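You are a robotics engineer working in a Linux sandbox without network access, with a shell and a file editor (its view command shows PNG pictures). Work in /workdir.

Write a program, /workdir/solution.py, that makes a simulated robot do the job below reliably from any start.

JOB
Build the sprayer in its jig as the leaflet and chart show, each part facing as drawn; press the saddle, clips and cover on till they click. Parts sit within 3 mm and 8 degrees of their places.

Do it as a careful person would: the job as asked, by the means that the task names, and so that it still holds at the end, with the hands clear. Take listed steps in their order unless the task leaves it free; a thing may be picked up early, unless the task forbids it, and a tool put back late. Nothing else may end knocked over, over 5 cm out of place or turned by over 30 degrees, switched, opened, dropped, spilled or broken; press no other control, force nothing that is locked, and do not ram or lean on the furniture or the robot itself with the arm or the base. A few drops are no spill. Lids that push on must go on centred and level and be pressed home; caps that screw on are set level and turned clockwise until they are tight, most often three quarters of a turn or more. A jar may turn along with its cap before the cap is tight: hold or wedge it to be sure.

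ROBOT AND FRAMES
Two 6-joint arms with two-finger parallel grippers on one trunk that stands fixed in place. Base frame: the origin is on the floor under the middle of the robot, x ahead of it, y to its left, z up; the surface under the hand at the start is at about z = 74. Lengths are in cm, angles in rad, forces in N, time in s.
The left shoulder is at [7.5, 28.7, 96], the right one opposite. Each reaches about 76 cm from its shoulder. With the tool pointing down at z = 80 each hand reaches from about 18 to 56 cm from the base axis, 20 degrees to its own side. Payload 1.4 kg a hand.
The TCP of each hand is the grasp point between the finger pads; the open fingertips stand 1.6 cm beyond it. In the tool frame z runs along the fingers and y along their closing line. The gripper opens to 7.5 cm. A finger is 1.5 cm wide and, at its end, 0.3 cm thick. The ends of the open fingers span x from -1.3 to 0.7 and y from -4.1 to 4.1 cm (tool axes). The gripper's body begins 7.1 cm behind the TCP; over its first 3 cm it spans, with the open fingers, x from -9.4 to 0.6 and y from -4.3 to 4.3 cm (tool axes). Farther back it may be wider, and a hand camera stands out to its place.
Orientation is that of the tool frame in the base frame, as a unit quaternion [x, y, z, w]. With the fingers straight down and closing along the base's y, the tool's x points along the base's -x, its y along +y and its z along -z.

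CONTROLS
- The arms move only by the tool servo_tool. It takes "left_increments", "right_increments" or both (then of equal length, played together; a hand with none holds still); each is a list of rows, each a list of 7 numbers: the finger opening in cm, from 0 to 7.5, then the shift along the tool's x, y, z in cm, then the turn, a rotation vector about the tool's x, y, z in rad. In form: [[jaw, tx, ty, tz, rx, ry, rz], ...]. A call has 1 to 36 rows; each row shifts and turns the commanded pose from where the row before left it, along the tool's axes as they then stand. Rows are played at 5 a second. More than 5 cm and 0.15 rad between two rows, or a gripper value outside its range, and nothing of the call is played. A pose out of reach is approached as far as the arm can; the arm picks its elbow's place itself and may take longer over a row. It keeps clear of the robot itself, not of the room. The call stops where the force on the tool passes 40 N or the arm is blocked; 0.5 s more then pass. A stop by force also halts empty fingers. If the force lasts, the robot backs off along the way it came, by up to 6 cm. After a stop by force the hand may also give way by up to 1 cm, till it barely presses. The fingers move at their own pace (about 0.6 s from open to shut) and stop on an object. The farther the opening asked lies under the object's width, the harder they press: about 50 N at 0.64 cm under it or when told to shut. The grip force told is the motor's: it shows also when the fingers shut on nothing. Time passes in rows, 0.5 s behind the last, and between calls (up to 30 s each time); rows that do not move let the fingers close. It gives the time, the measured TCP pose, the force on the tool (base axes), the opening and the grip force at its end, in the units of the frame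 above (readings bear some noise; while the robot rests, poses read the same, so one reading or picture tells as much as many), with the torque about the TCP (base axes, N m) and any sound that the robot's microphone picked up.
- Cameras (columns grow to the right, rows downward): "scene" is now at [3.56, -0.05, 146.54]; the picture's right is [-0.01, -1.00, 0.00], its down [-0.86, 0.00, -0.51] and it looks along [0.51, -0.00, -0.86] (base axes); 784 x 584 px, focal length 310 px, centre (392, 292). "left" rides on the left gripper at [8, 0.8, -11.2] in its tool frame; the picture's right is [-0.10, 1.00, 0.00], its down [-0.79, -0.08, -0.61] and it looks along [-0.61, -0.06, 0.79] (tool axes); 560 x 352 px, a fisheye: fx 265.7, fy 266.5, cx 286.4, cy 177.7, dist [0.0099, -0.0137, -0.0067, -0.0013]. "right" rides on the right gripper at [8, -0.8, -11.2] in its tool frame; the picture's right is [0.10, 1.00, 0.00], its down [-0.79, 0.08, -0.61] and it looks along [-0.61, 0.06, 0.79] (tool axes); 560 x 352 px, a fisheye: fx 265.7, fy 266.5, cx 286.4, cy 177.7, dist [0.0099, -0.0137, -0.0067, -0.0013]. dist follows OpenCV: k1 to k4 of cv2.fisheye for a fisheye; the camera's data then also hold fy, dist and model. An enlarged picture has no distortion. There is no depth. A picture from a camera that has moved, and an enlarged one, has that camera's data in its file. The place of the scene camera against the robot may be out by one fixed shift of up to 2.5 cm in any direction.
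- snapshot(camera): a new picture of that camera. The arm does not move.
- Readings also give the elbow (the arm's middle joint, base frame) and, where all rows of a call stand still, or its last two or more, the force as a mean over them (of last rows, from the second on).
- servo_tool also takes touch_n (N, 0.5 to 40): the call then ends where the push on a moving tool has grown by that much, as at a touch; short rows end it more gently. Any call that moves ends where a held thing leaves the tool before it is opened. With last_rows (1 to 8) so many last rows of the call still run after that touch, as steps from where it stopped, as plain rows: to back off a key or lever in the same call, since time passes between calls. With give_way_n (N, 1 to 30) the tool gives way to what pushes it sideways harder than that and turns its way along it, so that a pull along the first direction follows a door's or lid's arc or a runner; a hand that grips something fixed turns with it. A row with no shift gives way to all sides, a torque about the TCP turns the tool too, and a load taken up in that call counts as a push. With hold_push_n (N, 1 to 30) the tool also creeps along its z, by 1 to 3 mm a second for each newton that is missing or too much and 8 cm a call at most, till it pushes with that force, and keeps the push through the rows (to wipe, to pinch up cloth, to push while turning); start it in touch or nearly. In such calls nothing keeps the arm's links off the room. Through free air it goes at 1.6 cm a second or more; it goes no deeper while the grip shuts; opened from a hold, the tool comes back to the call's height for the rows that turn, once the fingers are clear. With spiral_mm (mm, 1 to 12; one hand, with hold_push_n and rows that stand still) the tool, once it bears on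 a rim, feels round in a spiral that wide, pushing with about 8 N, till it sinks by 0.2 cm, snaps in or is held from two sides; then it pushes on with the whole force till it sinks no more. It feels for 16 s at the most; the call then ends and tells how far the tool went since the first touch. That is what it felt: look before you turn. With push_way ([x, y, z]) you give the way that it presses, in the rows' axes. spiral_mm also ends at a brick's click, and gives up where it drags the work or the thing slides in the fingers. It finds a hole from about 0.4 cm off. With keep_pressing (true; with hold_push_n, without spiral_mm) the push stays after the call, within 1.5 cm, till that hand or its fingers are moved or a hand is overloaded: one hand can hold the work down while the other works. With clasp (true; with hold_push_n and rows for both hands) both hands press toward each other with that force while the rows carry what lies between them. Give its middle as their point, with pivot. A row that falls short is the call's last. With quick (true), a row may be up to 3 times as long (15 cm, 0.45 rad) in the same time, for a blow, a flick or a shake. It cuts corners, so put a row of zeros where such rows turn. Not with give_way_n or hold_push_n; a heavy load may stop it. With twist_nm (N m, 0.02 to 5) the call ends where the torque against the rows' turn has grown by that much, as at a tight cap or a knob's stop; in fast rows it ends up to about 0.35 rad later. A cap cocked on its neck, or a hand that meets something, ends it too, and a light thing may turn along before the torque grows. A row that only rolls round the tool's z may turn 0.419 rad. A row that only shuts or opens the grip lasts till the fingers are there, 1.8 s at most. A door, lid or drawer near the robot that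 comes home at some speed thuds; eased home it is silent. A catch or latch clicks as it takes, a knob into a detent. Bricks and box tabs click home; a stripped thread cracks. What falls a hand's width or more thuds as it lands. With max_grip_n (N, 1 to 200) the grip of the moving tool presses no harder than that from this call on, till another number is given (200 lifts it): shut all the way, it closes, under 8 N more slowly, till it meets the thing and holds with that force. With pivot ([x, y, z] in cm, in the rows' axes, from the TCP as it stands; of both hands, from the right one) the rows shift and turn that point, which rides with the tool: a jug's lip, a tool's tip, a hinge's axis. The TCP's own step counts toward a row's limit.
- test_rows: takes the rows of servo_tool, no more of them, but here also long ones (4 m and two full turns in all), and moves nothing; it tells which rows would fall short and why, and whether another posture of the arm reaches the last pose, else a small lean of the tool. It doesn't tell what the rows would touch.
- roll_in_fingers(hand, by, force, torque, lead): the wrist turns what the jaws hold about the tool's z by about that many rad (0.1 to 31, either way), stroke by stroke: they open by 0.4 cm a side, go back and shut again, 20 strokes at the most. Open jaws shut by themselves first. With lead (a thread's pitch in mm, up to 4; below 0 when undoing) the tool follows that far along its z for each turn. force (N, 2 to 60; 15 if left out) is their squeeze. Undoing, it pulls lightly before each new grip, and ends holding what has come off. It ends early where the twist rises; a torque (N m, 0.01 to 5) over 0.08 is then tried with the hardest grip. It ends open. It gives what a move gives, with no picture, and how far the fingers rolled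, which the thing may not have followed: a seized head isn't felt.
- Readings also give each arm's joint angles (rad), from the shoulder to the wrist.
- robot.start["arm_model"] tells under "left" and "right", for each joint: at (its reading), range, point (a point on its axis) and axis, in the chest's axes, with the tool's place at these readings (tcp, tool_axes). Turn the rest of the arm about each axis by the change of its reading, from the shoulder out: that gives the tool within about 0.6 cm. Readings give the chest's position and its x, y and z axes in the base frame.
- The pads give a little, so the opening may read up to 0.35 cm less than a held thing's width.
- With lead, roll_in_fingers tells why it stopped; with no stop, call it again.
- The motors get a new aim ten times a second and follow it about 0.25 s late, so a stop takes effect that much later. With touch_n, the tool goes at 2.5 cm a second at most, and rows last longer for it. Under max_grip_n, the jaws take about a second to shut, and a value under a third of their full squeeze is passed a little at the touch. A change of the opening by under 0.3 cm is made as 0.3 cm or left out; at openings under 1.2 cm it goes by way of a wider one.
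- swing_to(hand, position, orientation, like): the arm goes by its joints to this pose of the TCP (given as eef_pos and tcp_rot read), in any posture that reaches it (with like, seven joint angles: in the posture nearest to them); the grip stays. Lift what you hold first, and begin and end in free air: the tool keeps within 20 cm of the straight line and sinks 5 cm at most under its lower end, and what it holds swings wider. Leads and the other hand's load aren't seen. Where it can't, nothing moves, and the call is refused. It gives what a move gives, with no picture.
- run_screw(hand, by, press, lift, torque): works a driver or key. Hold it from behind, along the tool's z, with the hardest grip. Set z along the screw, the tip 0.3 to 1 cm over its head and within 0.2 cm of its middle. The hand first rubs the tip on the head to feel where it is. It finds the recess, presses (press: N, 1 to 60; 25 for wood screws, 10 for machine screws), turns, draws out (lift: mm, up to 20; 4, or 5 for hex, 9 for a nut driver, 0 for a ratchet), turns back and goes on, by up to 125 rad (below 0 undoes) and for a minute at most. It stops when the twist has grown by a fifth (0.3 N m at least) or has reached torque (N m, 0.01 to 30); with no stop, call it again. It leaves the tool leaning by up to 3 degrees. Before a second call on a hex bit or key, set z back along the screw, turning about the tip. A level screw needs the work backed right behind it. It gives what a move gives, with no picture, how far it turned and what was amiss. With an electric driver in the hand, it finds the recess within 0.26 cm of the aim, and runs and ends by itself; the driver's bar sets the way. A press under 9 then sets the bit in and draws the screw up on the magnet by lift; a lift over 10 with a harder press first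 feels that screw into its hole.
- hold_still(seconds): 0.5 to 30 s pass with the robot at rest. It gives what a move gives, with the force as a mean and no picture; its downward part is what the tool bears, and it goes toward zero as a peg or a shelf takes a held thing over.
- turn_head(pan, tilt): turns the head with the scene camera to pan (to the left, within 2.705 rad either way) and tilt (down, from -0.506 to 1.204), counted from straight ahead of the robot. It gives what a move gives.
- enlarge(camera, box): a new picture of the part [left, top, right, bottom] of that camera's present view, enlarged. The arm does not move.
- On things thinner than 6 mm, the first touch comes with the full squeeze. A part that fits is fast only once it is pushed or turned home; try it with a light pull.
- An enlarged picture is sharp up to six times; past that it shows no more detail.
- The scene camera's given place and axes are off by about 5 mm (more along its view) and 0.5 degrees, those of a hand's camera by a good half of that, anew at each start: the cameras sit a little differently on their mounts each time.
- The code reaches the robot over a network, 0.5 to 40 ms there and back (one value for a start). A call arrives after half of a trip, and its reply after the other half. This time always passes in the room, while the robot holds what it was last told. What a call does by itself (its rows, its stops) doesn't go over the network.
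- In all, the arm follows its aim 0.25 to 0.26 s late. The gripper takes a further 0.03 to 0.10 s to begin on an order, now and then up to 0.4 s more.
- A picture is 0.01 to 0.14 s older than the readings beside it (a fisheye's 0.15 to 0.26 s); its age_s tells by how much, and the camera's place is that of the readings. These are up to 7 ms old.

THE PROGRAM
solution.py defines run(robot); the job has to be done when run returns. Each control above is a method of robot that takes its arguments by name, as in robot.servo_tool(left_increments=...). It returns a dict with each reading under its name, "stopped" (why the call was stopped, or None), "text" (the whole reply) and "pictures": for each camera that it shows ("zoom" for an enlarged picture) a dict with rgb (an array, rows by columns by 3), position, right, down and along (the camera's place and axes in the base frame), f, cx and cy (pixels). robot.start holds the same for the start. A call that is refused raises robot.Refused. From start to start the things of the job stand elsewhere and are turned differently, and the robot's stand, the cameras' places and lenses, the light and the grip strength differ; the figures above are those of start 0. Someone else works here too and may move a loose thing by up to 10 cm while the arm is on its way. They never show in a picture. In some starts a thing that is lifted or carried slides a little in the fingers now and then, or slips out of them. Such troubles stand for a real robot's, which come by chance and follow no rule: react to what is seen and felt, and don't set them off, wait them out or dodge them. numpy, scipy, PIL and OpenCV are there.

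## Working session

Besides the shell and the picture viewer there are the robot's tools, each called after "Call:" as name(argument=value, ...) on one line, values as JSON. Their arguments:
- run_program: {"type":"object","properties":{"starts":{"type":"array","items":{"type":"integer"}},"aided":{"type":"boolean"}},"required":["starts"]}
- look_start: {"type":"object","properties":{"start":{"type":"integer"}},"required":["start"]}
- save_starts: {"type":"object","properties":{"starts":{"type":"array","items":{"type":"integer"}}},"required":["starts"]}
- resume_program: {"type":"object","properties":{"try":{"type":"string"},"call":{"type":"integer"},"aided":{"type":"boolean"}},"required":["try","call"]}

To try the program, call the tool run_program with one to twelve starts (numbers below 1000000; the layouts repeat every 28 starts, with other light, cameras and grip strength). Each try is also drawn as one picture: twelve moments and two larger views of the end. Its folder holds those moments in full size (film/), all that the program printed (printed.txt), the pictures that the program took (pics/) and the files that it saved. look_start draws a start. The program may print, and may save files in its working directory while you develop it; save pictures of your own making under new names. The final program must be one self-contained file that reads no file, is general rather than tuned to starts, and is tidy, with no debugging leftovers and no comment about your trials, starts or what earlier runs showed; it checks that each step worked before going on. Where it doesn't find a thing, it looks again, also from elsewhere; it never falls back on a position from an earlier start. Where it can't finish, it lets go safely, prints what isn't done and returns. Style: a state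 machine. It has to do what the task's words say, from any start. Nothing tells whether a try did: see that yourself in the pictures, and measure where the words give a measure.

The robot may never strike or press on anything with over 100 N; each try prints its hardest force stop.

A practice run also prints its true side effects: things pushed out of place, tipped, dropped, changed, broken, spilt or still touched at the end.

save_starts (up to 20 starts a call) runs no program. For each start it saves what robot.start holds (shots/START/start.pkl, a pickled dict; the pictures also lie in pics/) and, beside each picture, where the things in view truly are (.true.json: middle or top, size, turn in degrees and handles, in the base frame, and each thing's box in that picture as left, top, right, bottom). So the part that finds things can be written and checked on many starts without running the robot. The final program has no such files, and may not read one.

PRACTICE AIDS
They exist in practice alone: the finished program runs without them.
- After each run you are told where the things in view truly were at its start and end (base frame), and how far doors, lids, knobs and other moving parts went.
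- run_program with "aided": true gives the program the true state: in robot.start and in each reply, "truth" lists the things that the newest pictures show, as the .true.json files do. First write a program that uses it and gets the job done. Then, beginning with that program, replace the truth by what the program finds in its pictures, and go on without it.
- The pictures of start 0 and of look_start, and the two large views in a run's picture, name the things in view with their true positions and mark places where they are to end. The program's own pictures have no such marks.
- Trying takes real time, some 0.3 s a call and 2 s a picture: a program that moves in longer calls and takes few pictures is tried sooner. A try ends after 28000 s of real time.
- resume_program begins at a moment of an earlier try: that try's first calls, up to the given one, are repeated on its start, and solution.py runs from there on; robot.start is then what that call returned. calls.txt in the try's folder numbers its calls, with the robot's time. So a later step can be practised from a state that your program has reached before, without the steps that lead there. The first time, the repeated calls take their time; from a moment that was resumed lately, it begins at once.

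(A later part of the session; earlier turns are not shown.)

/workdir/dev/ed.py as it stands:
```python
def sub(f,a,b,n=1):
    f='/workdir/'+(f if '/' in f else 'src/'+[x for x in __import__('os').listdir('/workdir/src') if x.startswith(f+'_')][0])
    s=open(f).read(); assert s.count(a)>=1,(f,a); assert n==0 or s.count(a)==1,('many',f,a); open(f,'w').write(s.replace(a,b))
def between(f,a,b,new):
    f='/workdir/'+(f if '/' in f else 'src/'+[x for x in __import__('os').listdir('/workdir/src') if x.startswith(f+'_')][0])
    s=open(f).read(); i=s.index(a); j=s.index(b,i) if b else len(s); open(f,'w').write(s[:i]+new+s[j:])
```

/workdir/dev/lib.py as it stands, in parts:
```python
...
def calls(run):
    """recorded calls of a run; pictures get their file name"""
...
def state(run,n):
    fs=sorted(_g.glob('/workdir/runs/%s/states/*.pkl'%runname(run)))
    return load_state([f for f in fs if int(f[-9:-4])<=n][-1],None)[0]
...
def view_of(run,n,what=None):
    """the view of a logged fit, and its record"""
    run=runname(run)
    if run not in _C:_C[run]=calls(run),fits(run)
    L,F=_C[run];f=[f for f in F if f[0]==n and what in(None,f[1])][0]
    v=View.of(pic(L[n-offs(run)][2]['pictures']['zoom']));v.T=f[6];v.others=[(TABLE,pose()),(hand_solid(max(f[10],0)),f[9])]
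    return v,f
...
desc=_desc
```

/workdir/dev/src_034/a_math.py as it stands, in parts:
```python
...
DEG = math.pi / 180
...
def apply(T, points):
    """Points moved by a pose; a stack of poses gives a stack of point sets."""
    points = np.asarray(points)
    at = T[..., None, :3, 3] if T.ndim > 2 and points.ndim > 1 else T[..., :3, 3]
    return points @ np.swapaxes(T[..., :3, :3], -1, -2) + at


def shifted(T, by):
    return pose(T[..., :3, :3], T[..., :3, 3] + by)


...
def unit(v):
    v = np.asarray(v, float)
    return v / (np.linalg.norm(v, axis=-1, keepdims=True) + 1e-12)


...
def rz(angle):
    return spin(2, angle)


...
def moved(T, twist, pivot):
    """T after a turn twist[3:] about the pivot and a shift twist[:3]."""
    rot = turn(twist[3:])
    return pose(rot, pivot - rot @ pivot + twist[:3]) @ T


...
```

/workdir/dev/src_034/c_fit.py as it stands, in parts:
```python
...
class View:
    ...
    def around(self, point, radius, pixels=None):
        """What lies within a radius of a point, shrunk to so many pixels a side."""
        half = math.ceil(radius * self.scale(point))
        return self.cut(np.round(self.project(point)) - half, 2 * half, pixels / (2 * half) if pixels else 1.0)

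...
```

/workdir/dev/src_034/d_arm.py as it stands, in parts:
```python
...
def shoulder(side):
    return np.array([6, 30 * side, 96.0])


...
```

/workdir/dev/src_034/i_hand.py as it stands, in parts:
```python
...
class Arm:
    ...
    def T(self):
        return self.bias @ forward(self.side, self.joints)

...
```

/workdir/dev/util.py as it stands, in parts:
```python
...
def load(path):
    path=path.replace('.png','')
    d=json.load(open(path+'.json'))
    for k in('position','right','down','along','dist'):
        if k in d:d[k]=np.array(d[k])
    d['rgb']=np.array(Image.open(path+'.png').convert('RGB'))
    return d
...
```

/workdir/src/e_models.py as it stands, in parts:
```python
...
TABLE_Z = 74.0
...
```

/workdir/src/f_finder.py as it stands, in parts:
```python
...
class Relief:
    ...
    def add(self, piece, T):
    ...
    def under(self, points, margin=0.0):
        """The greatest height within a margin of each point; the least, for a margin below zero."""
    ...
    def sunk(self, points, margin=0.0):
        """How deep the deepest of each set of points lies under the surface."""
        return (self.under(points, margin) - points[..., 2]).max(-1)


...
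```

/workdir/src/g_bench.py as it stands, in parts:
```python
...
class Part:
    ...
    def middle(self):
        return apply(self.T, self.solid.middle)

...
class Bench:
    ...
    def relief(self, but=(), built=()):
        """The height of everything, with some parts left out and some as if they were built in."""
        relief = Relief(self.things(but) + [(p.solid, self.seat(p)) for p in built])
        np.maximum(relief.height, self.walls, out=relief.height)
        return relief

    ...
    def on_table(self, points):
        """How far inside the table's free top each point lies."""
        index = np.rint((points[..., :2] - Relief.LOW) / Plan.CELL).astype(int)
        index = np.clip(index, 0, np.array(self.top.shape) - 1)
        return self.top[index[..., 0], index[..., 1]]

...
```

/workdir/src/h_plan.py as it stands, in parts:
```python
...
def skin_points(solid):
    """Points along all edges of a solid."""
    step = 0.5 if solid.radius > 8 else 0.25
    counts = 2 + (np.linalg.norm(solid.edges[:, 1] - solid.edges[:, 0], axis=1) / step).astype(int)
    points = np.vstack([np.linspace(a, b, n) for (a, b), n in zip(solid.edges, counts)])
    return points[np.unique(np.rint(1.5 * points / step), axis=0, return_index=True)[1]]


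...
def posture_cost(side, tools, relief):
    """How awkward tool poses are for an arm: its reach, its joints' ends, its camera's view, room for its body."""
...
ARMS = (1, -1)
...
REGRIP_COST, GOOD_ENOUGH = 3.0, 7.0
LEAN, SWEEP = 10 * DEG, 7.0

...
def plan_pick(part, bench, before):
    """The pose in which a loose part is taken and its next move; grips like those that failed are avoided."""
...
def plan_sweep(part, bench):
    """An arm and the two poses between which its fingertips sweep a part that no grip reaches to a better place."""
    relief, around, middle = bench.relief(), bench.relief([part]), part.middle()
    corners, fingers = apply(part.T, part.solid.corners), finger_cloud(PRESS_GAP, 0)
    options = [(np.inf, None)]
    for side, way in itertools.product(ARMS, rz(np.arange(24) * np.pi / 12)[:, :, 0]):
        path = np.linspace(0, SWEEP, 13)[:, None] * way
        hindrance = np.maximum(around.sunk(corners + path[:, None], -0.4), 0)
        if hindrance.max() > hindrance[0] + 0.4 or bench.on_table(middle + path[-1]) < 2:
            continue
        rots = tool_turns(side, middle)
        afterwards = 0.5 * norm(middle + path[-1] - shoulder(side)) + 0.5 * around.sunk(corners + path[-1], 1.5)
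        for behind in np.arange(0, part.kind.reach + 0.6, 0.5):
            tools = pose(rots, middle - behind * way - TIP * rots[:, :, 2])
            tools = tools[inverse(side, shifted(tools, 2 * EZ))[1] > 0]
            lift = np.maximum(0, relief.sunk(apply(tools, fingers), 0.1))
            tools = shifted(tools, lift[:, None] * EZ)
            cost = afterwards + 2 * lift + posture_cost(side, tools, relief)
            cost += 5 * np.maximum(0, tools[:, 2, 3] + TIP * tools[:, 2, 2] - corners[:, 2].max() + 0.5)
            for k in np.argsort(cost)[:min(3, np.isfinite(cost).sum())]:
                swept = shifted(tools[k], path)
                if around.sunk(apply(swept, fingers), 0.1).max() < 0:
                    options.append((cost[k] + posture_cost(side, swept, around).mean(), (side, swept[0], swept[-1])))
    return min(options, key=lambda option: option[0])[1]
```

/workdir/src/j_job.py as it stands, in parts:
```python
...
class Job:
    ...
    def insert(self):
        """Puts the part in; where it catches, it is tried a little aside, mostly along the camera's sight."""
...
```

```bash
cd /workdir/dev; ls ../runs | awk -F_ '{print $1}' | sort | uniq -c | tail -8; cat > t_cov.py <<'E'
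from lib import *
import sys,os
rng=np.random.default_rng(1)
runs=[r for r in sorted(os.listdir('/workdir/runs')) if r[:3] in('033','034','035','036')]
seen=set()
for run in runs:
    lay=int(run.split('start')[1])%28
    if lay in seen: continue
    ns=[int(l.split()[0]) for l in open(f'/workdir/runs/{run}/log.txt') if 'plan vented cover' in l]
    if not ns: continue
    seen.add(lay)
    j=state(run,ns[0]); b=j.bench; p=b.parts[-1]; T0=p.T
    for q in b.parts: vars(q).setdefault('confirmed',False)
    now=b.relief([p]); res=[]
    for trial in range(8):
        for _ in range(200):
            a=rng.uniform(0,6.28); T=moved(T0,np.r_[rng.uniform(4,10)*np.array([math.cos(a),math.sin(a)]),0,0,0,rng.uniform(-.6,.6)],p.middle()) if trial else T0
            feet=apply(T,skin_points(p.solid)[::12])
            if not trial or (now.under(feet,.3).max()<TABLE_Z+.1 and b.on_table(feet).min()>0): break
        else: continue
        p.T=T; n=None
        for k in range(6):
            src,m=plan_pick(p,b,())
            if m is None: break
            if m.stop=='seat': n=k;break
            p.T=m.target
        res.append(n if n is not None else ('X',k,T[:2,3].round(),round(math.degrees(math.atan2(T[1,0],T[0,0])))))
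        p.T=T0
    print(lay,T0[:2,3].round(),round(math.degrees(math.atan2(T0[1,0],T0[0,0]))),res,flush=True)
E
timeout 560 python3 t_cov.py
```

```text
      9 029
      1 030
      1 031
     10 032
      2 033
     12 034
      8 035
      6 036
7 [ 55. -27.] 6 [0, 0, 0, 0, 0, 0, 0, 0]
8 [ 53. -30.] -1 [0, 0, 0, 0, 0, 0, 0, 0]
17 [ 51. -31.] -5 [0, 0, 0, 0, 0, 0, 0, 0]
18 [ 67. -21.] 2 [0, 0, 0, 0, 0, 0, 0, 0]
19 [ 59. -23.] 1 [0, 0, 0, 0, 0, 0, 0, 0]
1 [ 61. -21.] 96 [0, 1, 1, 0, 0, 0, 0, 0]
2 [ 63. -33.] 9 [0, 0, 0, 0, 0, 0, 0, 0]
5 [ 60. -22.] 5 [0, 0, 0, 0, 0, 0, 0, 0]
6 [ 50. -33.] 3 [0, 0, 0, 0, 0, 0, 0, 0]
14 [ 60. -20.] 20 [0, 0, 0, 0, 0, 0, 0, 0]
21 [ 59. -20.] 10 [0, 0, 0, 0, 0, 0, 0, 0]
22 [ 61. -21.] -9 [0, 0, 0, 0, 0, 0, 0, 0]
24 [ 60. -15.] 2 [0, 0, 0, 0, 0, 0, 0, 0]
25 [ 67. -25.] -89 [0, 0, ('X', 0, array([ 70., -29.]), -120), ('X', 0, array([ 72., -18.]), -102), 0, 0, 0, ('X', 0, array([ 71., -19.]), -107)]
26 [ 67. -18.] -1 [0, 0, 0, 0, 0, 0, 0, 0]
16 [ 65. -36.] -1 [0, 0, 0, 0, 0, 0, 0, 0]
20 [ 71. -26.] -172 [2, 2, 2, ('X', 0, array([ 70., -34.]), -159), 2, 2, 2, 2]
23 [ 62. -36.] 1 [0, 0, 0, 0, 0, 0, 0, 0]
27 [ 59. -36.] 21 [0, 0, 0, 0, 0, 0, 0, 0]
```

```bash
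cd /workdir/dev; cat > t.py <<'E'
from lib import *
j=state('036_start53',76); b=j.bench; p=[q for q in b.parts if 'far' in q.name][0]
v,f=view_of('036_start53',78)
print(p.T[:3,3],f[4][:3,3] if hasattr(f[4],'shape') else f[4], f[3] if not hasattr(f[3],'shape') else f[3][:3,3])
T0=p.T
for dx,dy in itertools.product((-1,-.5,0,.5,1),(-1,-.3,0,.5,1.5,3)):
    p.T=shifted(T0,np.array([dx,dy,0])); s=plan_sweep(p,b)
    print(dx,dy,s and (desc(s[0],s[1]),(s[2]-s[1])[:2,3]))
E
python3 t.py; sed -n '/^FINGER/,/^def hand_solid/p' ../src/e_models.py; sed -n '/^BODY_POINTS/,+6p;/^FINGER_POINTS/,+4p' ../src/*.py;  sed -n '/^class Relief/,/^def /p' ../src/*.py
```

```text
[ 74.225 -11.276  74.596] [ 74.22  -11.547  74.582] [ 74.225 -11.276  74.596]
-1 -1 ('[72.05 -12.58 75.94] t50 az15 r33 sl1.6', array([-6.761, -1.812]))
-1 -0.3 ('[71.98 -11.92 76.00] t55 az15 r24 sl2.6', array([-6.062, -3.5  ]))
-1 0 ('[71.98 -11.62 76.00] t55 az16 r24 sl2.5', array([-6.062, -3.5  ]))
-1 0.5 None
-1 1.5 None
-1 3 None
-0.5 -1 ('[72.76 -13.09 75.78] t53 az40 r34 sl1.8', array([-6.761, -1.812]))
-0.5 -0.3 None
-0.5 0 ('[72.48 -11.62 75.95] t55 az15 r35 sl2.3', array([-6.062, -3.5  ]))
-0.5 0.5 None
-0.5 1.5 ('[71.98 -9.28 76.57] t55 az17 r52 sl3.2', array([ 3.5  , -6.062]))
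-0.5 3 None
0 -1 ('[72.97 -12.60 76.00] t55 az15 r24 sl1.8', array([-6.761, -1.812]))
0 -0.3 None
0 0 ('[72.98 -11.62 75.95] t55 az15 r35 sl1.8', array([-6.062, -3.5  ]))
0 0.5 ('[72.98 -11.13 75.95] t55 az16 r35 sl1.7', array([-6.062, -3.5  ]))
0 1.5 ('[73.34 -9.79 76.22] t55 az17 r45 sl1.5', array([-4.95, -4.95]))
0 3 ('[73.73 -8.29 76.71] t57 az42 r38 sl1.0', array([-3.5  , -6.062]))
0.5 -1 ('[73.47 -12.60 76.07] t55 az14 r45 sl2.0', array([-6.761, -1.812]))
0.5 -0.3 ('[73.47 -11.91 75.95] t55 az15 r35 sl1.4', array([-6.761, -1.812]))
0.5 0 ('[73.48 -11.62 75.95] t55 az15 r35 sl1.4', array([-6.062, -3.5  ]))
0.5 0.5 ('[73.48 -11.12 75.95] t55 az16 r35 sl1.2', array([-6.062, -3.5  ]))
0.5 1.5 ('[73.84 -9.79 76.22] t55 az16 r45 sl1.0', array([-4.95, -4.95]))
0.5 3 ('[73.74 -8.23 76.47] t55 az18 r52 sl1.1', array([-3.5  , -6.062]))
1 -1 ('[73.97 -12.60 76.07] t55 az14 r45 sl1.6', array([-6.761, -1.812]))
1 -0.3 ('[73.90 -11.93 75.90] t60 az15 r38 sl2.2', array([-6.761, -1.812]))
1 0 ('[73.98 -11.61 76.01] t55 az15 r45 sl1.3', array([-6.062, -3.5  ]))
1 0.5 ('[73.91 -11.14 75.90] t60 az16 r38 sl2.0', array([-6.062, -3.5  ]))
1 1.5 ('[75.33 -8.75 76.10] t60 az16 r57 sl0.8', array([-4.95, -4.95]))
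1 3 ('[74.17 -8.25 76.43] t60 az17 r57 sl1.7', array([-3.5  , -6.062]))
FINGER = np.array([(1.58, -0.58, 0.56, 0.0, 0.23), (-1.2, -3.1, 0.58, 0.03, 0.68), (-3.6, -5.35, 0.6, 0.12, 1.62),
                   (-4.5, -6.5, 0.6, 0.15, 2.0), (-5.3, -9.4, 0.6, 0.2, 2.3), (-7.1, -9.4, 0.6, 0.2, 2.5)])


def finger_at(z, column):
    return np.interp(z, FINGER[::-1, 0], FINGER[::-1, column])


def hand_solid(gap):
FINGER_POINTS = finger_points()
BODY_POINTS = {side: body_points(side) for side in (1, -1)}
FINGER_POINTS = finger_points()
BODY_POINTS = {side: body_points(side) for side in (1, -1)}
BODY_POINTS = {side: body_points(side) for side in (1, -1)}




# ---------------------------------------------------------------- height maps
# ---------------------------------------------------------------- height maps

class Relief:
    """The height of some things over a grid in the base frame."""
class Relief:
    """The height of some things over a grid in the base frame."""
    CELL = 0.1
    LOW, HIGH = np.array([10.0, -80.0]), np.array([95.0, 80.0])

    def __init__(self, things=()):
        self.height = np.full(np.round((self.HIGH - self.LOW) / self.CELL).astype(int), TABLE_Z, np.float32)
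        self.grown = {}
        for solid, T in things:
            for piece in solid.pieces:
                self.add(piece, T)

    def add(self, piece, T):
        corners = apply(T, piece.corners)
        low, high = self.cells(corners.min(0)), self.cells(corners.max(0)) + 1
        x, y = ((np.arange(low[i], high[i]) * self.CELL + self.LOW[i]).astype(np.float32) for i in (0, 1))
        normals = piece.normals @ T[:3, :3].T
        top, bottom = corners[:, 2].max(), -1e3
        for (a, b, c), d in zip(normals.tolist(), (piece.offsets + normals @ T[:3, 3] + 0.02).tolist()):
            level = (d - a * x[:, None] - b * y) / (c if abs(c) > 1e-3 else math.copysign(1e-3, c))
            top, bottom = (top, np.maximum(bottom, level)) if math.copysign(1, c) < 0 else (np.minimum(top, level), bottom)
        patch = self.height[low[0]:high[0], low[1]:high[1]]
        np.maximum(patch, np.where(top >= bottom, top, 0), out=patch)

    def cells(self, points):
        index = np.rint((points[..., :2] - self.LOW) / self.CELL).astype(int)
        return np.clip(index, 0, np.array(self.height.shape) - 1)

    def under(self, points, margin=0.0):
        """The greatest height within a margin of each point; the least, for a margin below zero."""
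        if margin and margin not in self.grown:
            side = 2 * round(abs(margin) / self.CELL) + 1
            shape = cv2.getStructuringElement(cv2.MORPH_ELLIPSE if side < 16 else cv2.MORPH_RECT, (side, side))
            self.grown[margin] = (cv2.dilate if margin > 0 else cv2.erode)(self.height, shape)
        index = self.cells(points)
        return self.grown.get(margin, self.height)[index[..., 0], index[..., 1]]

    def sunk(self, points, margin=0.0):
        """How deep the deepest of each set of points lies under the surface."""
        return (self.under(points, margin) - points[..., 2]).max(-1)


# ---------------------------------------------------------------- finding the large things

class Plan:
    """A view redrawn as a map of the table's top."""
    CELL = 0.4

    def __init__(self, view, level=TABLE_Z + 0.8):
        self.x, self.y = (np.arange(Relief.LOW[i], Relief.HIGH[i], self.CELL) for i in (0, 1))
        self.view, self.level = view, level
        points = np.stack([*np.meshgrid(self.x, self.y, indexing='ij'), np.full((len(self.x), len(self.y)), level)], -1)
        small = view.whole(5.5)
        pixels = small.project(points)
        self.seen = small.shows(pixels, 0)
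        self.colours = small.colours(pixels)
        u, v = chroma(self.colours)
        self.table = self.seen & (likeness(self.colours, PAINT['table']) > 0.3) & (v > 0.12)
        self.plain = (self.seen & (np.hypot(u, v) < 0.22) & (self.colours.mean(2) > 0.16)).astype(np.float32)

    def cells(self, points):
        return (points[..., :2] - Relief.LOW) / self.CELL

    def cover(self, mask, solid, T, value=1):
        """Paints what a thing hides of the map."""
        for piece in solid.pieces:
            flat = self.cells(self.view.on_level(self.view.project(apply(T, piece.corners)), self.level))
            cv2.fillConvexPoly(mask, cv2.convexHull(np.rint(flat[:, ::-1] * 8).astype(np.int32)), value, shift=3)
        return mask

    def guesses(self, solid, z, yaws, taken, count):
        """The poses, best first, in which a solid's outline fits a plain patch that is not yet taken."""
        half = math.ceil(np.linalg.norm(solid.corners[:, :2], axis=1).max() / self.CELL) + 5
        evidence = np.where(taken, 0, np.where(self.table, -1, self.plain)).astype(np.float32)
        body = np.where(taken, -1, evidence).astype(np.float32)
        upright = np.zeros((2 * half + 1, 2 * half + 1), np.float32)
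        for piece in solid.pieces:
            flat = np.rint((piece.corners[:, 1::-1] / self.CELL + half) * 8).astype(np.int32)
            cv2.fillConvexPoly(upright, cv2.convexHull(flat), 1, shift=3)
        found = []
        for yaw in yaws:
            inside = cv2.warpAffine(upright, cv2.getRotationMatrix2D((half, half), yaw / DEG, 1), upright.shape)
            border = cv2.dilate(inside, np.ones((7, 7))) - inside
            score = (cv2.filter2D(body, -1, inside / inside.sum()) - cv2.filter2D(evidence, -1, border / border.sum()))
            for _ in range(2):
                i, j = np.unravel_index(score.argmax(), score.shape)
                found.append((score[i, j], pose(rz(yaw), (self.x[i], self.y[j], z))))
                score[max(0, i - 20):i + 20, max(0, j - 20):j + 20] = -9
        chosen = []
        for score, T in sorted(found, key=lambda f: -f[0]):
            if score > 0.6 and all(norm(T[:3, 3] - S[:3, 3]) > 4 or T[:3, 0] @ S[:3, 0] < 0.95 for S in chosen):
                chosen.append(T)
        return chosen[:count]

    def find(self, solid, z, yaws, taken, others, info):
        """Fits, best first, of a large thing that lies on the table."""
        fits = []
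        for T in self.guesses(solid, z, yaws, taken, 4):
            view = self.view.around(apply(T, solid.middle), solid.radius + 3)
            view.others = others
            rough = fit_pose(solid, T, [view], info, reach=0.8, search=2.5, most=350)
            fits.append(fit_pose(solid, rough.T, [view], info, reach=0.3, mean=T, most=500))
        return sorted(fits, key=lambda fit: -fit.score)


# ---------------------------------------------------------------- finding the small parts

def spots(view, paint, where):
```

```bash
cd /workdir/runs; for r in 032* 034* 035* 036*; do echo -n "$r: "; grep -E "look_again|recover|let_go|sweep [a-z]" $r/log.txt | awk '{printf "%s:%s:%s ", $2,substr($4,1,4),$6}' | cut -c1-210; echo; done
```

```text
032_start37: 
032_start38: t=728:reco:cell t=1486:reco:cover 

032_start39: 
032_start41: 
032_start45: 
032_start56: 
032_start58: t=1541:reco:saddle t=1660:let_:saddle 

032_start59: 
032_start60: t=1328:let_:cell t=1350:reco:cell 

032_start68: t=171:let_:saddle t=1007:reco:cell t=1343:let_:saddle 

034_start35: t=173:reco:shell t=951:reco:cell t=1325:look:saddle t=1618:reco:cover 

034_start36: t=1241:look:saddle 

034_start43: t=167:reco:shell t=245:look:pump t=904:reco:board t=959:look:board t=985:look:board 

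034_start45: t=407:look:valve 

034_start46: 
034_start47: 
034_start57: t=1533:look:saddle 

034_start58: 
034_start61: t=205:look:pump 

034_start62: 
034_start70: t=158:look:pump t=397:look:pump t=409:look:pump t=581:look:switch t=620:look:switch t=636:look:switch t=653:look:switch t=1465:let_:board 

034_start72: t=538:look:pump t=553:look:pump t=628:look:pump 

035_start20: 
035_start21: t=554:look:switch t=581:look:switch 

035_start22: t=158:look:switch t=916:let_:cell 

035_start23: t=161:let_:filter t=189:look:filter t=201:look:filter t=214:look:filter t=227:look:filter t=238:look:filter t=250:look:filter t=263:look:filter t=276:look:filter t=290:look:filter t=303:look:filter t=316:look:f

035_start24: t=414:look:valve 

035_start25: 
035_start26: t=1272:reco:cover 

035_start27: t=122:look:jet t=146:let_:jet t=160:look:jet t=185:let_:jet t=214:look:jet t=225:look:jet t=236:look:jet t=247:look:jet t=258:look:jet t=717:look:jet 

036_start100: t=78:swee:pump t=303:look:pump t=373:look:motor 

036_start48: t=70:swee:cell 

036_start51: t=157:look:filter t=860:let_:board t=1218:reco:saddle 

036_start53: t=139:swee:cell t=161:swee:cell t=505:look:valve t=862:reco:cell 

036_start55: t=120:look:jet 

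036_start98: t=824:let_:board 
```

```bash
cd /workdir/dev; cat > /tmp/e.py <<'E'
import sys; sys.path.insert(0,'/workdir/dev')
from ed import *
sub('h',"""    for side, way in itertools.product(ARMS, rz(np.arange(24) * np.pi / 12)[:, :, 0]):
        path = np.linspace(0, SWEEP, 13)[:, None] * way
        hindrance = np.maximum(around.sunk(corners + path[:, None], -0.4), 0)
        if hindrance.max() > hindrance[0] + 0.4 or bench.on_table(middle + path[-1]) < 2:
            continue
""","""    for side, way, length in itertools.product(ARMS, rz(np.arange(24) * np.pi / 12)[:, :, 0], SWEEPS):
        path = np.linspace(0, length, 13)[:, None] * way
        hindrance = np.maximum(around.sunk(corners + path[:, None], -0.4), 0)
        nearer = way @ unit(shoulder(side) - middle) > 0.1
        if not nearer or hindrance.max() > hindrance[0] + 0.4 or bench.on_table(middle + path[-1]) < 2:
            continue
""")
sub('h',"""            for k in np.argsort(cost)[:min(3, np.isfinite(cost).sum())]:
                swept = shifted(tools[k], path)
                if around.sunk(apply(swept, fingers), 0.1).max() < 0:
                    options.append((cost[k] + posture_cost(side, swept, around).mean(), (side, swept[0], swept[-1])))
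""","""            rows = np.argsort(cost)[:min(40, np.isfinite(cost).sum())]
            for k in [k for k in rows if around.sunk(apply(shifted(tools[k], path), fingers), 0.1).max() < 0][:3]:
                swept = shifted(tools[k], path)
                options.append((cost[k] + posture_cost(side, swept, around).mean(), (side, swept[0], swept[-1])))
""")
sub('h',"LEAN, SWEEP = 10 * DEG, 7.0","LEAN, SWEEPS = 10 * DEG, (7.0, 4.0)")
E
python3 /tmp/e.py; time python3 t.py
```

```text
[ 74.225 -11.276  74.596] [ 74.22  -11.547  74.582] [ 74.225 -11.276  74.596]
-1 -1 ('[72.05 -12.58 75.94] t50 az15 r33 sl1.6', array([-6.761, -1.812]))
-1 -0.3 ('[72.06 -11.90 75.99] t50 az15 r33 sl1.4', array([-6.062, -3.5  ]))
-1 0 ('[72.06 -11.60 75.99] t50 az16 r33 sl1.3', array([-6.062, -3.5  ]))
-1 0.5 ('[72.06 -11.11 75.99] t50 az16 r33 sl1.2', array([-2.828, -2.828]))
-1 1.5 ('[72.07 -10.12 75.93] t50 az17 r42 sl1.4', array([ 0., -4.]))
-1 3 None
-0.5 -1 ('[72.76 -13.09 75.78] t53 az40 r34 sl1.8', array([-6.761, -1.812]))
-0.5 -0.3 ('[72.48 -11.92 75.95] t55 az15 r35 sl2.4', array([-3.464, -2.   ]))
-0.5 0 ('[72.48 -11.62 75.95] t55 az15 r35 sl2.3', array([-6.062, -3.5  ]))
-0.5 0.5 ('[72.48 -11.13 75.95] t55 az16 r35 sl2.2', array([-2.828, -2.828]))
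-0.5 1.5 ('[72.48 -10.15 76.00] t55 az17 r45 sl2.3', array([-1.035, -3.864]))
-0.5 3 ('[72.57 -8.65 76.39] t50 az18 r48 sl1.1', array([-1.035, -3.864]))
0 -1 ('[72.97 -12.60 76.00] t55 az15 r24 sl1.8', array([-6.761, -1.812]))
0 -0.3 ('[72.98 -11.91 75.95] t55 az15 r35 sl1.9', array([-3.464, -2.   ]))
0 0 ('[72.98 -11.62 75.95] t55 az15 r35 sl1.8', array([-6.062, -3.5  ]))
0 0.5 ('[72.98 -11.13 75.95] t55 az16 r35 sl1.7', array([-6.062, -3.5  ]))
0 1.5 ('[72.98 -10.14 76.00] t55 az17 r45 sl1.9', array([-2.   , -3.464]))
0 3 ('[72.99 -8.67 76.00] t55 az18 r45 sl1.4', array([-1.035, -3.864]))
0.5 -1 ('[73.47 -12.60 76.07] t55 az14 r45 sl2.0', array([-6.761, -1.812]))
0.5 -0.3 ('[73.47 -11.91 75.95] t55 az15 r35 sl1.4', array([-6.761, -1.812]))
0.5 0 ('[73.48 -11.62 75.95] t55 az15 r35 sl1.4', array([-6.062, -3.5  ]))
0.5 0.5 ('[73.48 -11.12 75.95] t55 az16 r35 sl1.2', array([-6.062, -3.5  ]))
0.5 1.5 ('[73.48 -10.14 76.00] t55 az16 r45 sl1.4', array([-2.828, -2.828]))
0.5 3 ('[73.49 -8.67 76.00] t55 az18 r45 sl0.9', array([-2.   , -3.464]))
1 -1 ('[73.97 -12.60 76.07] t55 az14 r45 sl1.6', array([-6.761, -1.812]))
1 -0.3 ('[73.90 -11.93 75.90] t60 az15 r38 sl2.2', array([-6.761, -1.812]))
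1 0 ('[73.98 -11.61 76.01] t55 az15 r45 sl1.3', array([-6.062, -3.5  ]))
1 0.5 ('[73.91 -11.14 75.90] t60 az16 r38 sl2.0', array([-6.062, -3.5  ]))
1 1.5 ('[74.21 -10.64 76.06] t57 az40 r48 sl1.8', array([-2.828, -2.828]))
1 3 ('[73.92 -8.69 75.97] t60 az17 r49 sl1.6', array([-2.   , -3.464]))
real	0m10.304s
user	0m10.342s
sys	0m0.120s
```

```bash
cd /workdir/dev; sed -n '/plan battery cell/,/accept battery cell/p' ../runs/036_start53/log.txt | cut -c1-160 | tail -32; sed -n '/insert brass jet/,/accept brass jet/p' ../runs/036_start53/log.txt | cut -c1-160; ls ../runs/036_start53/ov | grep -E "placed" | tr '\n' ' '
```

```text
595 t=908 real=964 plan battery cell
    L w6.5 c2.2 [44.21 0.47 76.39] t0 az18 r0 sl5.5 -> [56.97 9.23 79.74] t30 az-90 r0 sl2.6 seat
595 t=908 real=966 approach battery cell
    598 sight 0.58 [0.03 -0.18 -0.10] [0.00 0.00 -0.30]  s0.0%
    601 sight 0.40 [0.021 0.075 0.043] [-0.10 -0.10 0.20]  s-0.3%
    reach [0.052 0.017 -0.027] [-5.00 5.40 1.50] open 1.00
606 t=929 real=983 grasp battery cell
    gap 6.42 6.50 F [1.30 -1.00 0.90]
    609 held 0.47 [-0.11 -0.01 -0.03] [0.00 0.00 0.40] n234 s0.2%
609 t=933 real=987 carry battery cell
611 t=941 real=995 align battery cell
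    612 held 0.71 [0.006 0.001 -0.003] [0.000 0.000 0.000] n234 s0.1%
    613 base 0.71 [-0.084 0.018 -0.063] [-0.10 0.10 -0.40] n1160 s-0.0%
    align [0.17 -0.05 -0.85] [0.00 -0.12 -0.43]
    619 held 0.68 [0.008 0.005 -0.013] [-0.20 -0.00 -0.10] n235 s0.1%
    619 base 0.74 [-0.002 0.037 0.024] [0.000 0.000 0.000] n562 s-0.0%
    align [-0.03 -0.02 -0.17] [0.00 -0.21 -0.04]
619 t=947 real=1007 insert battery cell
      step [-0.07 -0.04 0.17] [1.00 0.10 -0.20]
      step [0.05 -0.06 0.15] [1.80 0.00 0.60]
      step [0.06 -0.06 0.13] [0.80 -0.60 1.30]
    624 held 0.76 [-0.05 -0.03 0.09] [0.50 0.00 0.10] n233 s0.5%
    624 base 0.74 [0.068 -0.032 -0.036] [0.00 0.00 -0.20] n571 s0.0%
    inserted rise 0.00 [0.010 -0.047 0.064]
624 t=954 real=1015 release battery cell
    released 7.33 [-0.083 -0.038 -0.083]
628 t=960 real=1019 check battery cell
    630 base 0.71 [-0.004 -0.025 0.046] [-0.20 -0.10 -0.10] n1200 s-0.0%
    633 base 0.80 [0.04 -0.14 -0.01] [-0.20 0.20 -0.70] n757 s0.0%
    633 placed0 0.74 [0.000 0.058 0.001] [-0.000 0.000 -0.000] n485 s-0.6%
    CHECK battery cell 0.06 0.04
633 t=966 real=1030 accept battery cell
435 t=676 real=725 insert brass jet
      step [0.17 0.00 0.01] [1.60 1.10 0.50]
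    437 held 0.47 [-0.001 -0.000 0.001] [-0.00 0.00 -0.10] n65 s1.1%
    437 base 0.63 [0.022 -0.076 0.020] [0.10 0.00 -0.10] n281 s0.0%
    inserted rise 0.83 [0.15 0.08 0.82]
437 t=678 real=728 release brass jet
    released 2.72 [-0.005 -0.002 0.031]
441 t=684 real=733 check brass jet
    443 base 0.78 [-0.05 0.06 0.15] [-0.20 -0.20 0.10] n784 s0.0%
    446 base 0.78 [-0.07 -0.21 -0.20] [0.00 0.20 -0.50] n822 s-0.0%
    faced 23.17
    446 placed0 0.65 [-0.038 -0.040 -0.016] [9.30 0.00 7.10] n184 s-0.6%
    CHECK brass jet 0.06 11.73
    449 base 0.73 [-0.11 -0.12 -0.22] [-0.10 0.50 -0.20] n1066 s0.0%
    faced 24.05
    449 placed0 0.69 [-0.033 -0.038 -0.027] [7.00 0.00 6.40] n273 s0.6%
    CHECK brass jet 0.06 9.48
449 t=698 real=749 accept brass jet
00213_placed0.jpg 00213_placed1.jpg 00257_placed0.jpg 00257_placed1.jpg 00290_placed0.jpg 00290_placed1.jpg 00358_placed0.jpg 00358_placed1.jpg 00416_placed0.jpg 00416_placed1.jpg 00446_placed0.jpg 00446_placed1.jpg 00449_placed0.jpg 00449_placed1.jpg 00449_placed2.jpg 00511_placed0.jpg 00511_placed1.jpg 00550_placed0.jpg 00550_placed1.jpg 00633_placed0.jpg 00633_placed1.jpg 00699_placed0.jpg 00699_placed1.jpg 00736_placed0.jpg 00736_placed1.jpg 
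```

```bash
cd /workdir/runs; for r in 032* 034* 035* 036*; do echo -n "$r: "; sed -n '/check brass jet/,/accept brass jet/p' $r/log.txt | grep -E "placed0|pinch b|press b|plan b" | sed -E 's/.*placed0 ([0-9.]+) \[[^]]*\] (\[[^]]*\]).*/\1\2/; s/.*(pinch|press|plan).*/\1/' | tr '\n' ' ' | cut -c1-250; echo; done | grep -v ': $'
```

```text
032_start37: 0.67[8.20 0.00 0.90] 

032_start38: 0.72[8.30 0.10 2.50] 0.69[10.10 0.10 0.40] 

032_start39: 0.74[12.20 -0.10 -1.00] 0.70[6.90 -0.10 -0.60] 

032_start41: 0.74[8.40 0.10 -1.10] 

032_start56: 0.68[9.90 -0.20 0.50] 0.66[8.20 -0.20 -0.20] 

032_start58: 0.72[11.30 0.10 -0.70] 0.72[5.90 0.00 -0.10] 

032_start59: 0.60[8.40 0.20 4.40] 0.65[10.30 0.20 1.70] press 0.75[10.50 0.20 0.60] 0.72[10.50 0.20 0.50] press 0.65[2.70 0.10 0.20] 

032_start60: 0.57[8.10 -0.00 4.00] 0.60[10.40 -0.10 0.80] press 0.67[9.20 -0.10 2.10] 0.65[8.70 -0.00 2.60] 

032_start68: 0.64[8.90 0.10 3.00] 0.66[2.90 0.00 3.90] 

034_start35: 0.77[7.70 -0.10 0.20] 

034_start36: 0.72[3.00 -0.10 3.60] 

034_start43: 0.72[8.00 0.00 0.60] 

034_start45: 0.77[12.50 -0.20 -5.60] 0.75[12.20 -0.20 -5.00] press 0.79[13.00 -0.20 -6.90] 0.76[12.80 -0.20 -5.80] press 0.81[13.20 -0.20 -5.80] 0.78[5.80 -0.10 -8.50] pinch 0.66[5.80 -0.10 1.30] 

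034_start46: 0.73[7.50 -0.00 -3.20] 

034_start47: 0.61[4.40 -0.00 -0.50] 

034_start57: 0.77[6.30 0.00 -1.30] 

034_start58: 0.70[8.50 0.10 -0.50] 0.68[4.90 0.10 -0.00] 

034_start61: 0.63[-173.70 -4.80 -33.20] 0.64[3.20 0.10 -0.60] 

034_start62: 0.74[5.90 0.00 1.90] 

034_start70: 0.72[4.60 0.10 0.40] 

035_start20: 0.62[9.30 -0.30 1.90] 0.62[5.70 -0.20 2.90] 

035_start21: 0.68[2.90 -0.00 1.00] 

035_start22: 0.62[5.60 0.10 2.80] 

035_start24: 0.64[3.20 0.00 0.20] 

035_start25: 0.73[6.80 -0.00 -0.80] 

035_start26: 0.67[2.10 0.10 4.40] 

036_start100: 0.79[8.00 -0.20 0.80] 

036_start48: 0.66[9.50 -0.40 -0.80] 0.63[5.80 -0.20 -0.00] 

036_start51: 0.74[7.00 0.10 -0.70] 

036_start53: 0.65[9.30 0.00 7.10] 0.69[7.00 0.00 6.40] 

036_start55: 0.76[9.80 -0.30 1.50] 0.73[9.90 -0.30 0.10] 

036_start98: 0.75[5.10 0.10 -0.40] 
```

```bash
cd /workdir/dev; cat > t.py <<'E'
from lib import *
import os
for run in ['034_start45','034_start35','034_start36','032_start59','032_start56']:
    f=open(f'/workdir/runs/{run}/calls.pkl','rb');last=None;n=0
    while True:
        try:name,k,r,_=pickle.load(f)
        except EOFError:break
        n+=1
        for x in r.get('truth') or []:
            if x['name']=='brass jet':
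                y={a:b for a,b in x.items() if a not in('name','box','boxes')}
                if y!=last and x['centre'][2]>77 and x['centre'][2]<78.1: print(run,n,y)
                last=y
E
python3 t.py | cut -c1-260 | head -30; sed -n 268,280p ../src/e_models.py; grep -n "jet" ../src/e_models.py
```

```text
034_start45 90 {'centre': [48.2, 11.2, 77.1], 'size': [1.9, 1.6, 1.6], 'yaw': -57.0, 'tilt': 4, 'foot_top_z': [76.3, 78.0]}
034_start45 345 {'centre': [29.7, 1.2, 77.2], 'size': [1.9, 1.6, 1.6], 'yaw': -61.0, 'tilt': 0, 'foot_top_z': [76.4, 78.0]}
034_start45 359 {'centre': [51.9, -12.7, 77.9], 'size': [1.9, 1.6, 1.6], 'yaw': -95.0, 'tilt': 19, 'foot_top_z': [76.8, 79.0]}
034_start45 376 {'centre': [51.9, -12.7, 77.9], 'size': [1.9, 1.6, 1.6], 'yaw': -96.0, 'tilt': 18, 'foot_top_z': [76.8, 79.0]}
034_start45 377 {'centre': [51.9, -12.7, 77.9], 'size': [1.9, 1.6, 1.6], 'yaw': -96.0, 'tilt': 16, 'foot_top_z': [76.8, 79.0]}
034_start45 378 {'centre': [51.9, -12.7, 77.9], 'size': [1.9, 1.6, 1.6], 'yaw': -97.0, 'tilt': 16, 'foot_top_z': [76.9, 79.0]}
034_start45 397 {'centre': [51.9, -12.7, 77.9], 'size': [1.9, 1.6, 1.6], 'yaw': -97.0, 'tilt': 16, 'foot_top_z': [76.8, 79.0]}
034_start45 398 {'centre': [52.0, -12.7, 77.9], 'size': [1.9, 1.6, 1.6], 'yaw': -97.0, 'tilt': 15, 'foot_top_z': [76.9, 79.0]}
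034_start45 413 {'centre': [52.0, -12.7, 77.9], 'size': [1.9, 1.6, 1.6], 'yaw': -96.0, 'tilt': 17, 'foot_top_z': [76.8, 79.0]}
034_start45 417 {'centre': [51.9, -12.7, 77.9], 'size': [1.9, 1.6, 1.6], 'yaw': -96.0, 'tilt': 18, 'foot_top_z': [76.8, 79.0]}
034_start45 418 {'centre': [52.0, -12.7, 77.9], 'size': [1.9, 1.6, 1.6], 'yaw': -96.0, 'tilt': 17, 'foot_top_z': [76.8, 79.0]}
034_start45 419 {'centre': [52.1, -12.6, 78.0], 'size': [1.9, 1.6, 1.6], 'yaw': -89.0, 'tilt': 22, 'foot_top_z': [76.8, 79.1]}
034_start45 421 {'centre': [52.0, -12.6, 77.9], 'size': [1.9, 1.6, 1.6], 'yaw': -89.0, 'tilt': 23, 'foot_top_z': [76.8, 79.1]}
034_start45 422 {'centre': [52.0, -12.7, 77.9], 'size': [1.9, 1.6, 1.6], 'yaw': -88.0, 'tilt': 26, 'foot_top_z': [76.8, 79.1]}
034_start45 481 {'centre': [52.0, -12.6, 78.0], 'size': [1.9, 1.6, 1.6], 'yaw': -88.0, 'tilt': 25, 'foot_top_z': [76.8, 79.1]}
034_start45 485 {'centre': [52.0, -12.6, 77.9], 'size': [1.9, 1.6, 1.6], 'yaw': -88.0, 'tilt': 25, 'foot_top_z': [76.8, 79.1]}
034_start45 508 {'centre': [52.0, -12.6, 78.0], 'size': [1.9, 1.6, 1.6], 'yaw': -88.0, 'tilt': 25, 'foot_top_z': [76.8, 79.1]}
034_start45 523 {'centre': [52.0, -12.6, 77.9], 'size': [1.9, 1.6, 1.6], 'yaw': -88.0, 'tilt': 25, 'foot_top_z': [76.8, 79.1]}
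034_start45 524 {'centre': [52.0, -12.6, 77.9], 'size': [1.9, 1.6, 1.6], 'yaw': -88.0, 'tilt': 26, 'foot_top_z': [76.8, 79.1]}
034_start45 525 {'centre': [52.0, -12.6, 77.9], 'size': [1.9, 1.6, 1.6], 'yaw': -88.0, 'tilt': 25, 'foot_top_z': [76.8, 79.1]}
034_start45 562 {'centre': [52.0, -12.6, 78.0], 'size': [1.9, 1.6, 1.6], 'yaw': -88.0, 'tilt': 25, 'foot_top_z': [76.8, 79.1]}
034_start45 565 {'centre': [52.0, -12.6, 77.9], 'size': [1.9, 1.6, 1.6], 'yaw': -88.0, 'tilt': 26, 'foot_top_z': [76.8, 79.1]}
034_start45 572 {'centre': [52.0, -12.6, 77.9], 'size': [1.9, 1.6, 1.6], 'yaw': -88.0, 'tilt': 25, 'foot_top_z': [76.8, 79.1]}
034_start45 605 {'centre': [52.0, -12.6, 77.9], 'size': [1.9, 1.6, 1.6], 'yaw': -88.0, 'tilt': 26, 'foot_top_z': [76.8, 79.1]}
034_start45 606 {'centre': [52.0, -12.6, 78.0], 'size': [1.9, 1.6, 1.6], 'yaw': -88.0, 'tilt': 26, 'foot_top_z': [76.8, 79.1]}
034_start45 607 {'centre': [52.0, -12.6, 77.9], 'size': [1.9, 1.6, 1.6], 'yaw': -88.0, 'tilt': 26, 'foot_top_z': [76.8, 79.1]}
034_start45 611 {'centre': [52.0, -12.7, 77.9], 'size': [1.9, 1.6, 1.6], 'yaw': -89.0, 'tilt': 25, 'foot_top_z': [76.8, 79.1]}
034_start45 654 {'centre': [51.9, -12.7, 77.9], 'size': [1.9, 1.6, 1.6], 'yaw': -89.0, 'tilt': 24, 'foot_top_z': [76.8, 79.1]}
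034_start45 655 {'centre': [51.9, -12.7, 78.0], 'size': [1.9, 1.6, 1.6], 'yaw': -89.0, 'tilt': 24, 'foot_top_z': [76.8, 79.1]}
034_start45 715 {'centre': [51.9, -12.7, 77.9], 'size': [1.9, 1.6, 1.6], 'yaw': -90.0, 'tilt': 25, 'foot_top_z': [76.8, 79.1]}
             'green', [pad(1, 1.1, square(0.8, 0.95)), pad(0, 0.9, square(1.0, 0.95)), pad(2, 1.05, square(0.8, 1.0))],
             entry=0.71)
FILTER = Kind(banded(0.9, 1, (-1.6, -1.41, -1.11, 1.11, 1.41, 1.6), ('orange', 'white') * 2 + ('orange',)),
              'orange', [pad(0, 0.9, square(1.5, 0)), pad(1, 1.6, square(0.8, 0.3), square(0.3, 0.8), square(0.6, 0.6))],
              entry=0.45, round_axis=1, two_way=True)
JET = Kind([rod(0.8, 1, -0.8, 0.8, 'brass', bevel=0.11), prism(circle(0.79), 1, -0.805, 0.805, 'olive', sharp=False),
            Piece(ring(circle(0.42, sides=16), 1, -0.8), ring(circle(0.2, sides=16), 1, -1.1), 'black')],
           'brass', [pad(0, 0.8, square(0.75, 0)), Pad(1, (-1.1, 0.8), [square(0.2, 0.2)])], entry=0.36, round_axis=1)
LAMP = Kind([box((-1.7, 1.7), (-0.08, 0.08), (-1.6, 1.6), 'navy')]
            + [box(about(0.8 * math.cos(a), 0.18), (-0.28, -0.08), about(1.09 * math.sin(a), 0.18), 'cream', bevel=0.02)
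               for a in np.arange(6) * np.pi / 3],
            'navy', [pad(1, 0.08, square(1.7, 1.6)), pad(0, 1.7, square(0, 1.6))], entry=1.5, solid_pieces=1)
SWITCH = Kind([box((-0.31, 0.31), (-1.4, 1.4), (-1.02, 1.02), 'black', bevel=0.06),
2:# Frame of the sprayer: x from the handle to the barrel, y from the jet to the motor,
71:         'brass jet': (BARREL, -9.551, 0.047), 'lamp board': (BARREL, -7.947, 0.05),
105:    pieces += cradle(0, SEATS['brass jet'], (0.835, 0.836), -0.753, (-9.149,), deep)
306:           ('inline filter', FILTER), ('brass jet', JET), ('lamp board', LAMP), ('trigger switch', SWITCH),Exception ignored on flushing sys.stdout:
BrokenPipeError: [Errno 32] Broken pipe
```

```bash
cd /workdir/dev; python3 ov2.py 3 430 0.45 036_53:446:placed0 036_53:446:placed1 036_53:449:placed0 036_55:$(ls ../runs/036_start55/ov | grep placed0 | sed -n 6p | cut -c1-5 | sed 's/^0*//'):placed0 2>&1 | tail -3; cat ov2.py
```

```text
import sys,glob,cv2,numpy as np
from util import sheet
cols=int(sys.argv[1]);k=int(sys.argv[2]);crop=float(sys.argv[3]);ims=[];lab=[]
for a in sys.argv[4:]:
    r,n,w=a.split(':')
    for f in sorted(glob.glob('/workdir/runs/%s/ov/%05d_%s*'%(r.replace('_','_start'),int(n),w)))[-1:]:
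        im=cv2.imread(f)[...,::-1];h,w_=im.shape[:2];c=int(h*(1-crop)/2);d=int(w_*(1-crop)/2)
        ims.append(cv2.resize(im[c:h-c,d:w_-d],(k,k*(h-2*c)//(w_-2*d)),interpolation=cv2.INTER_AREA));lab.append(a)
sheet(ims,cols,labels=lab)
```

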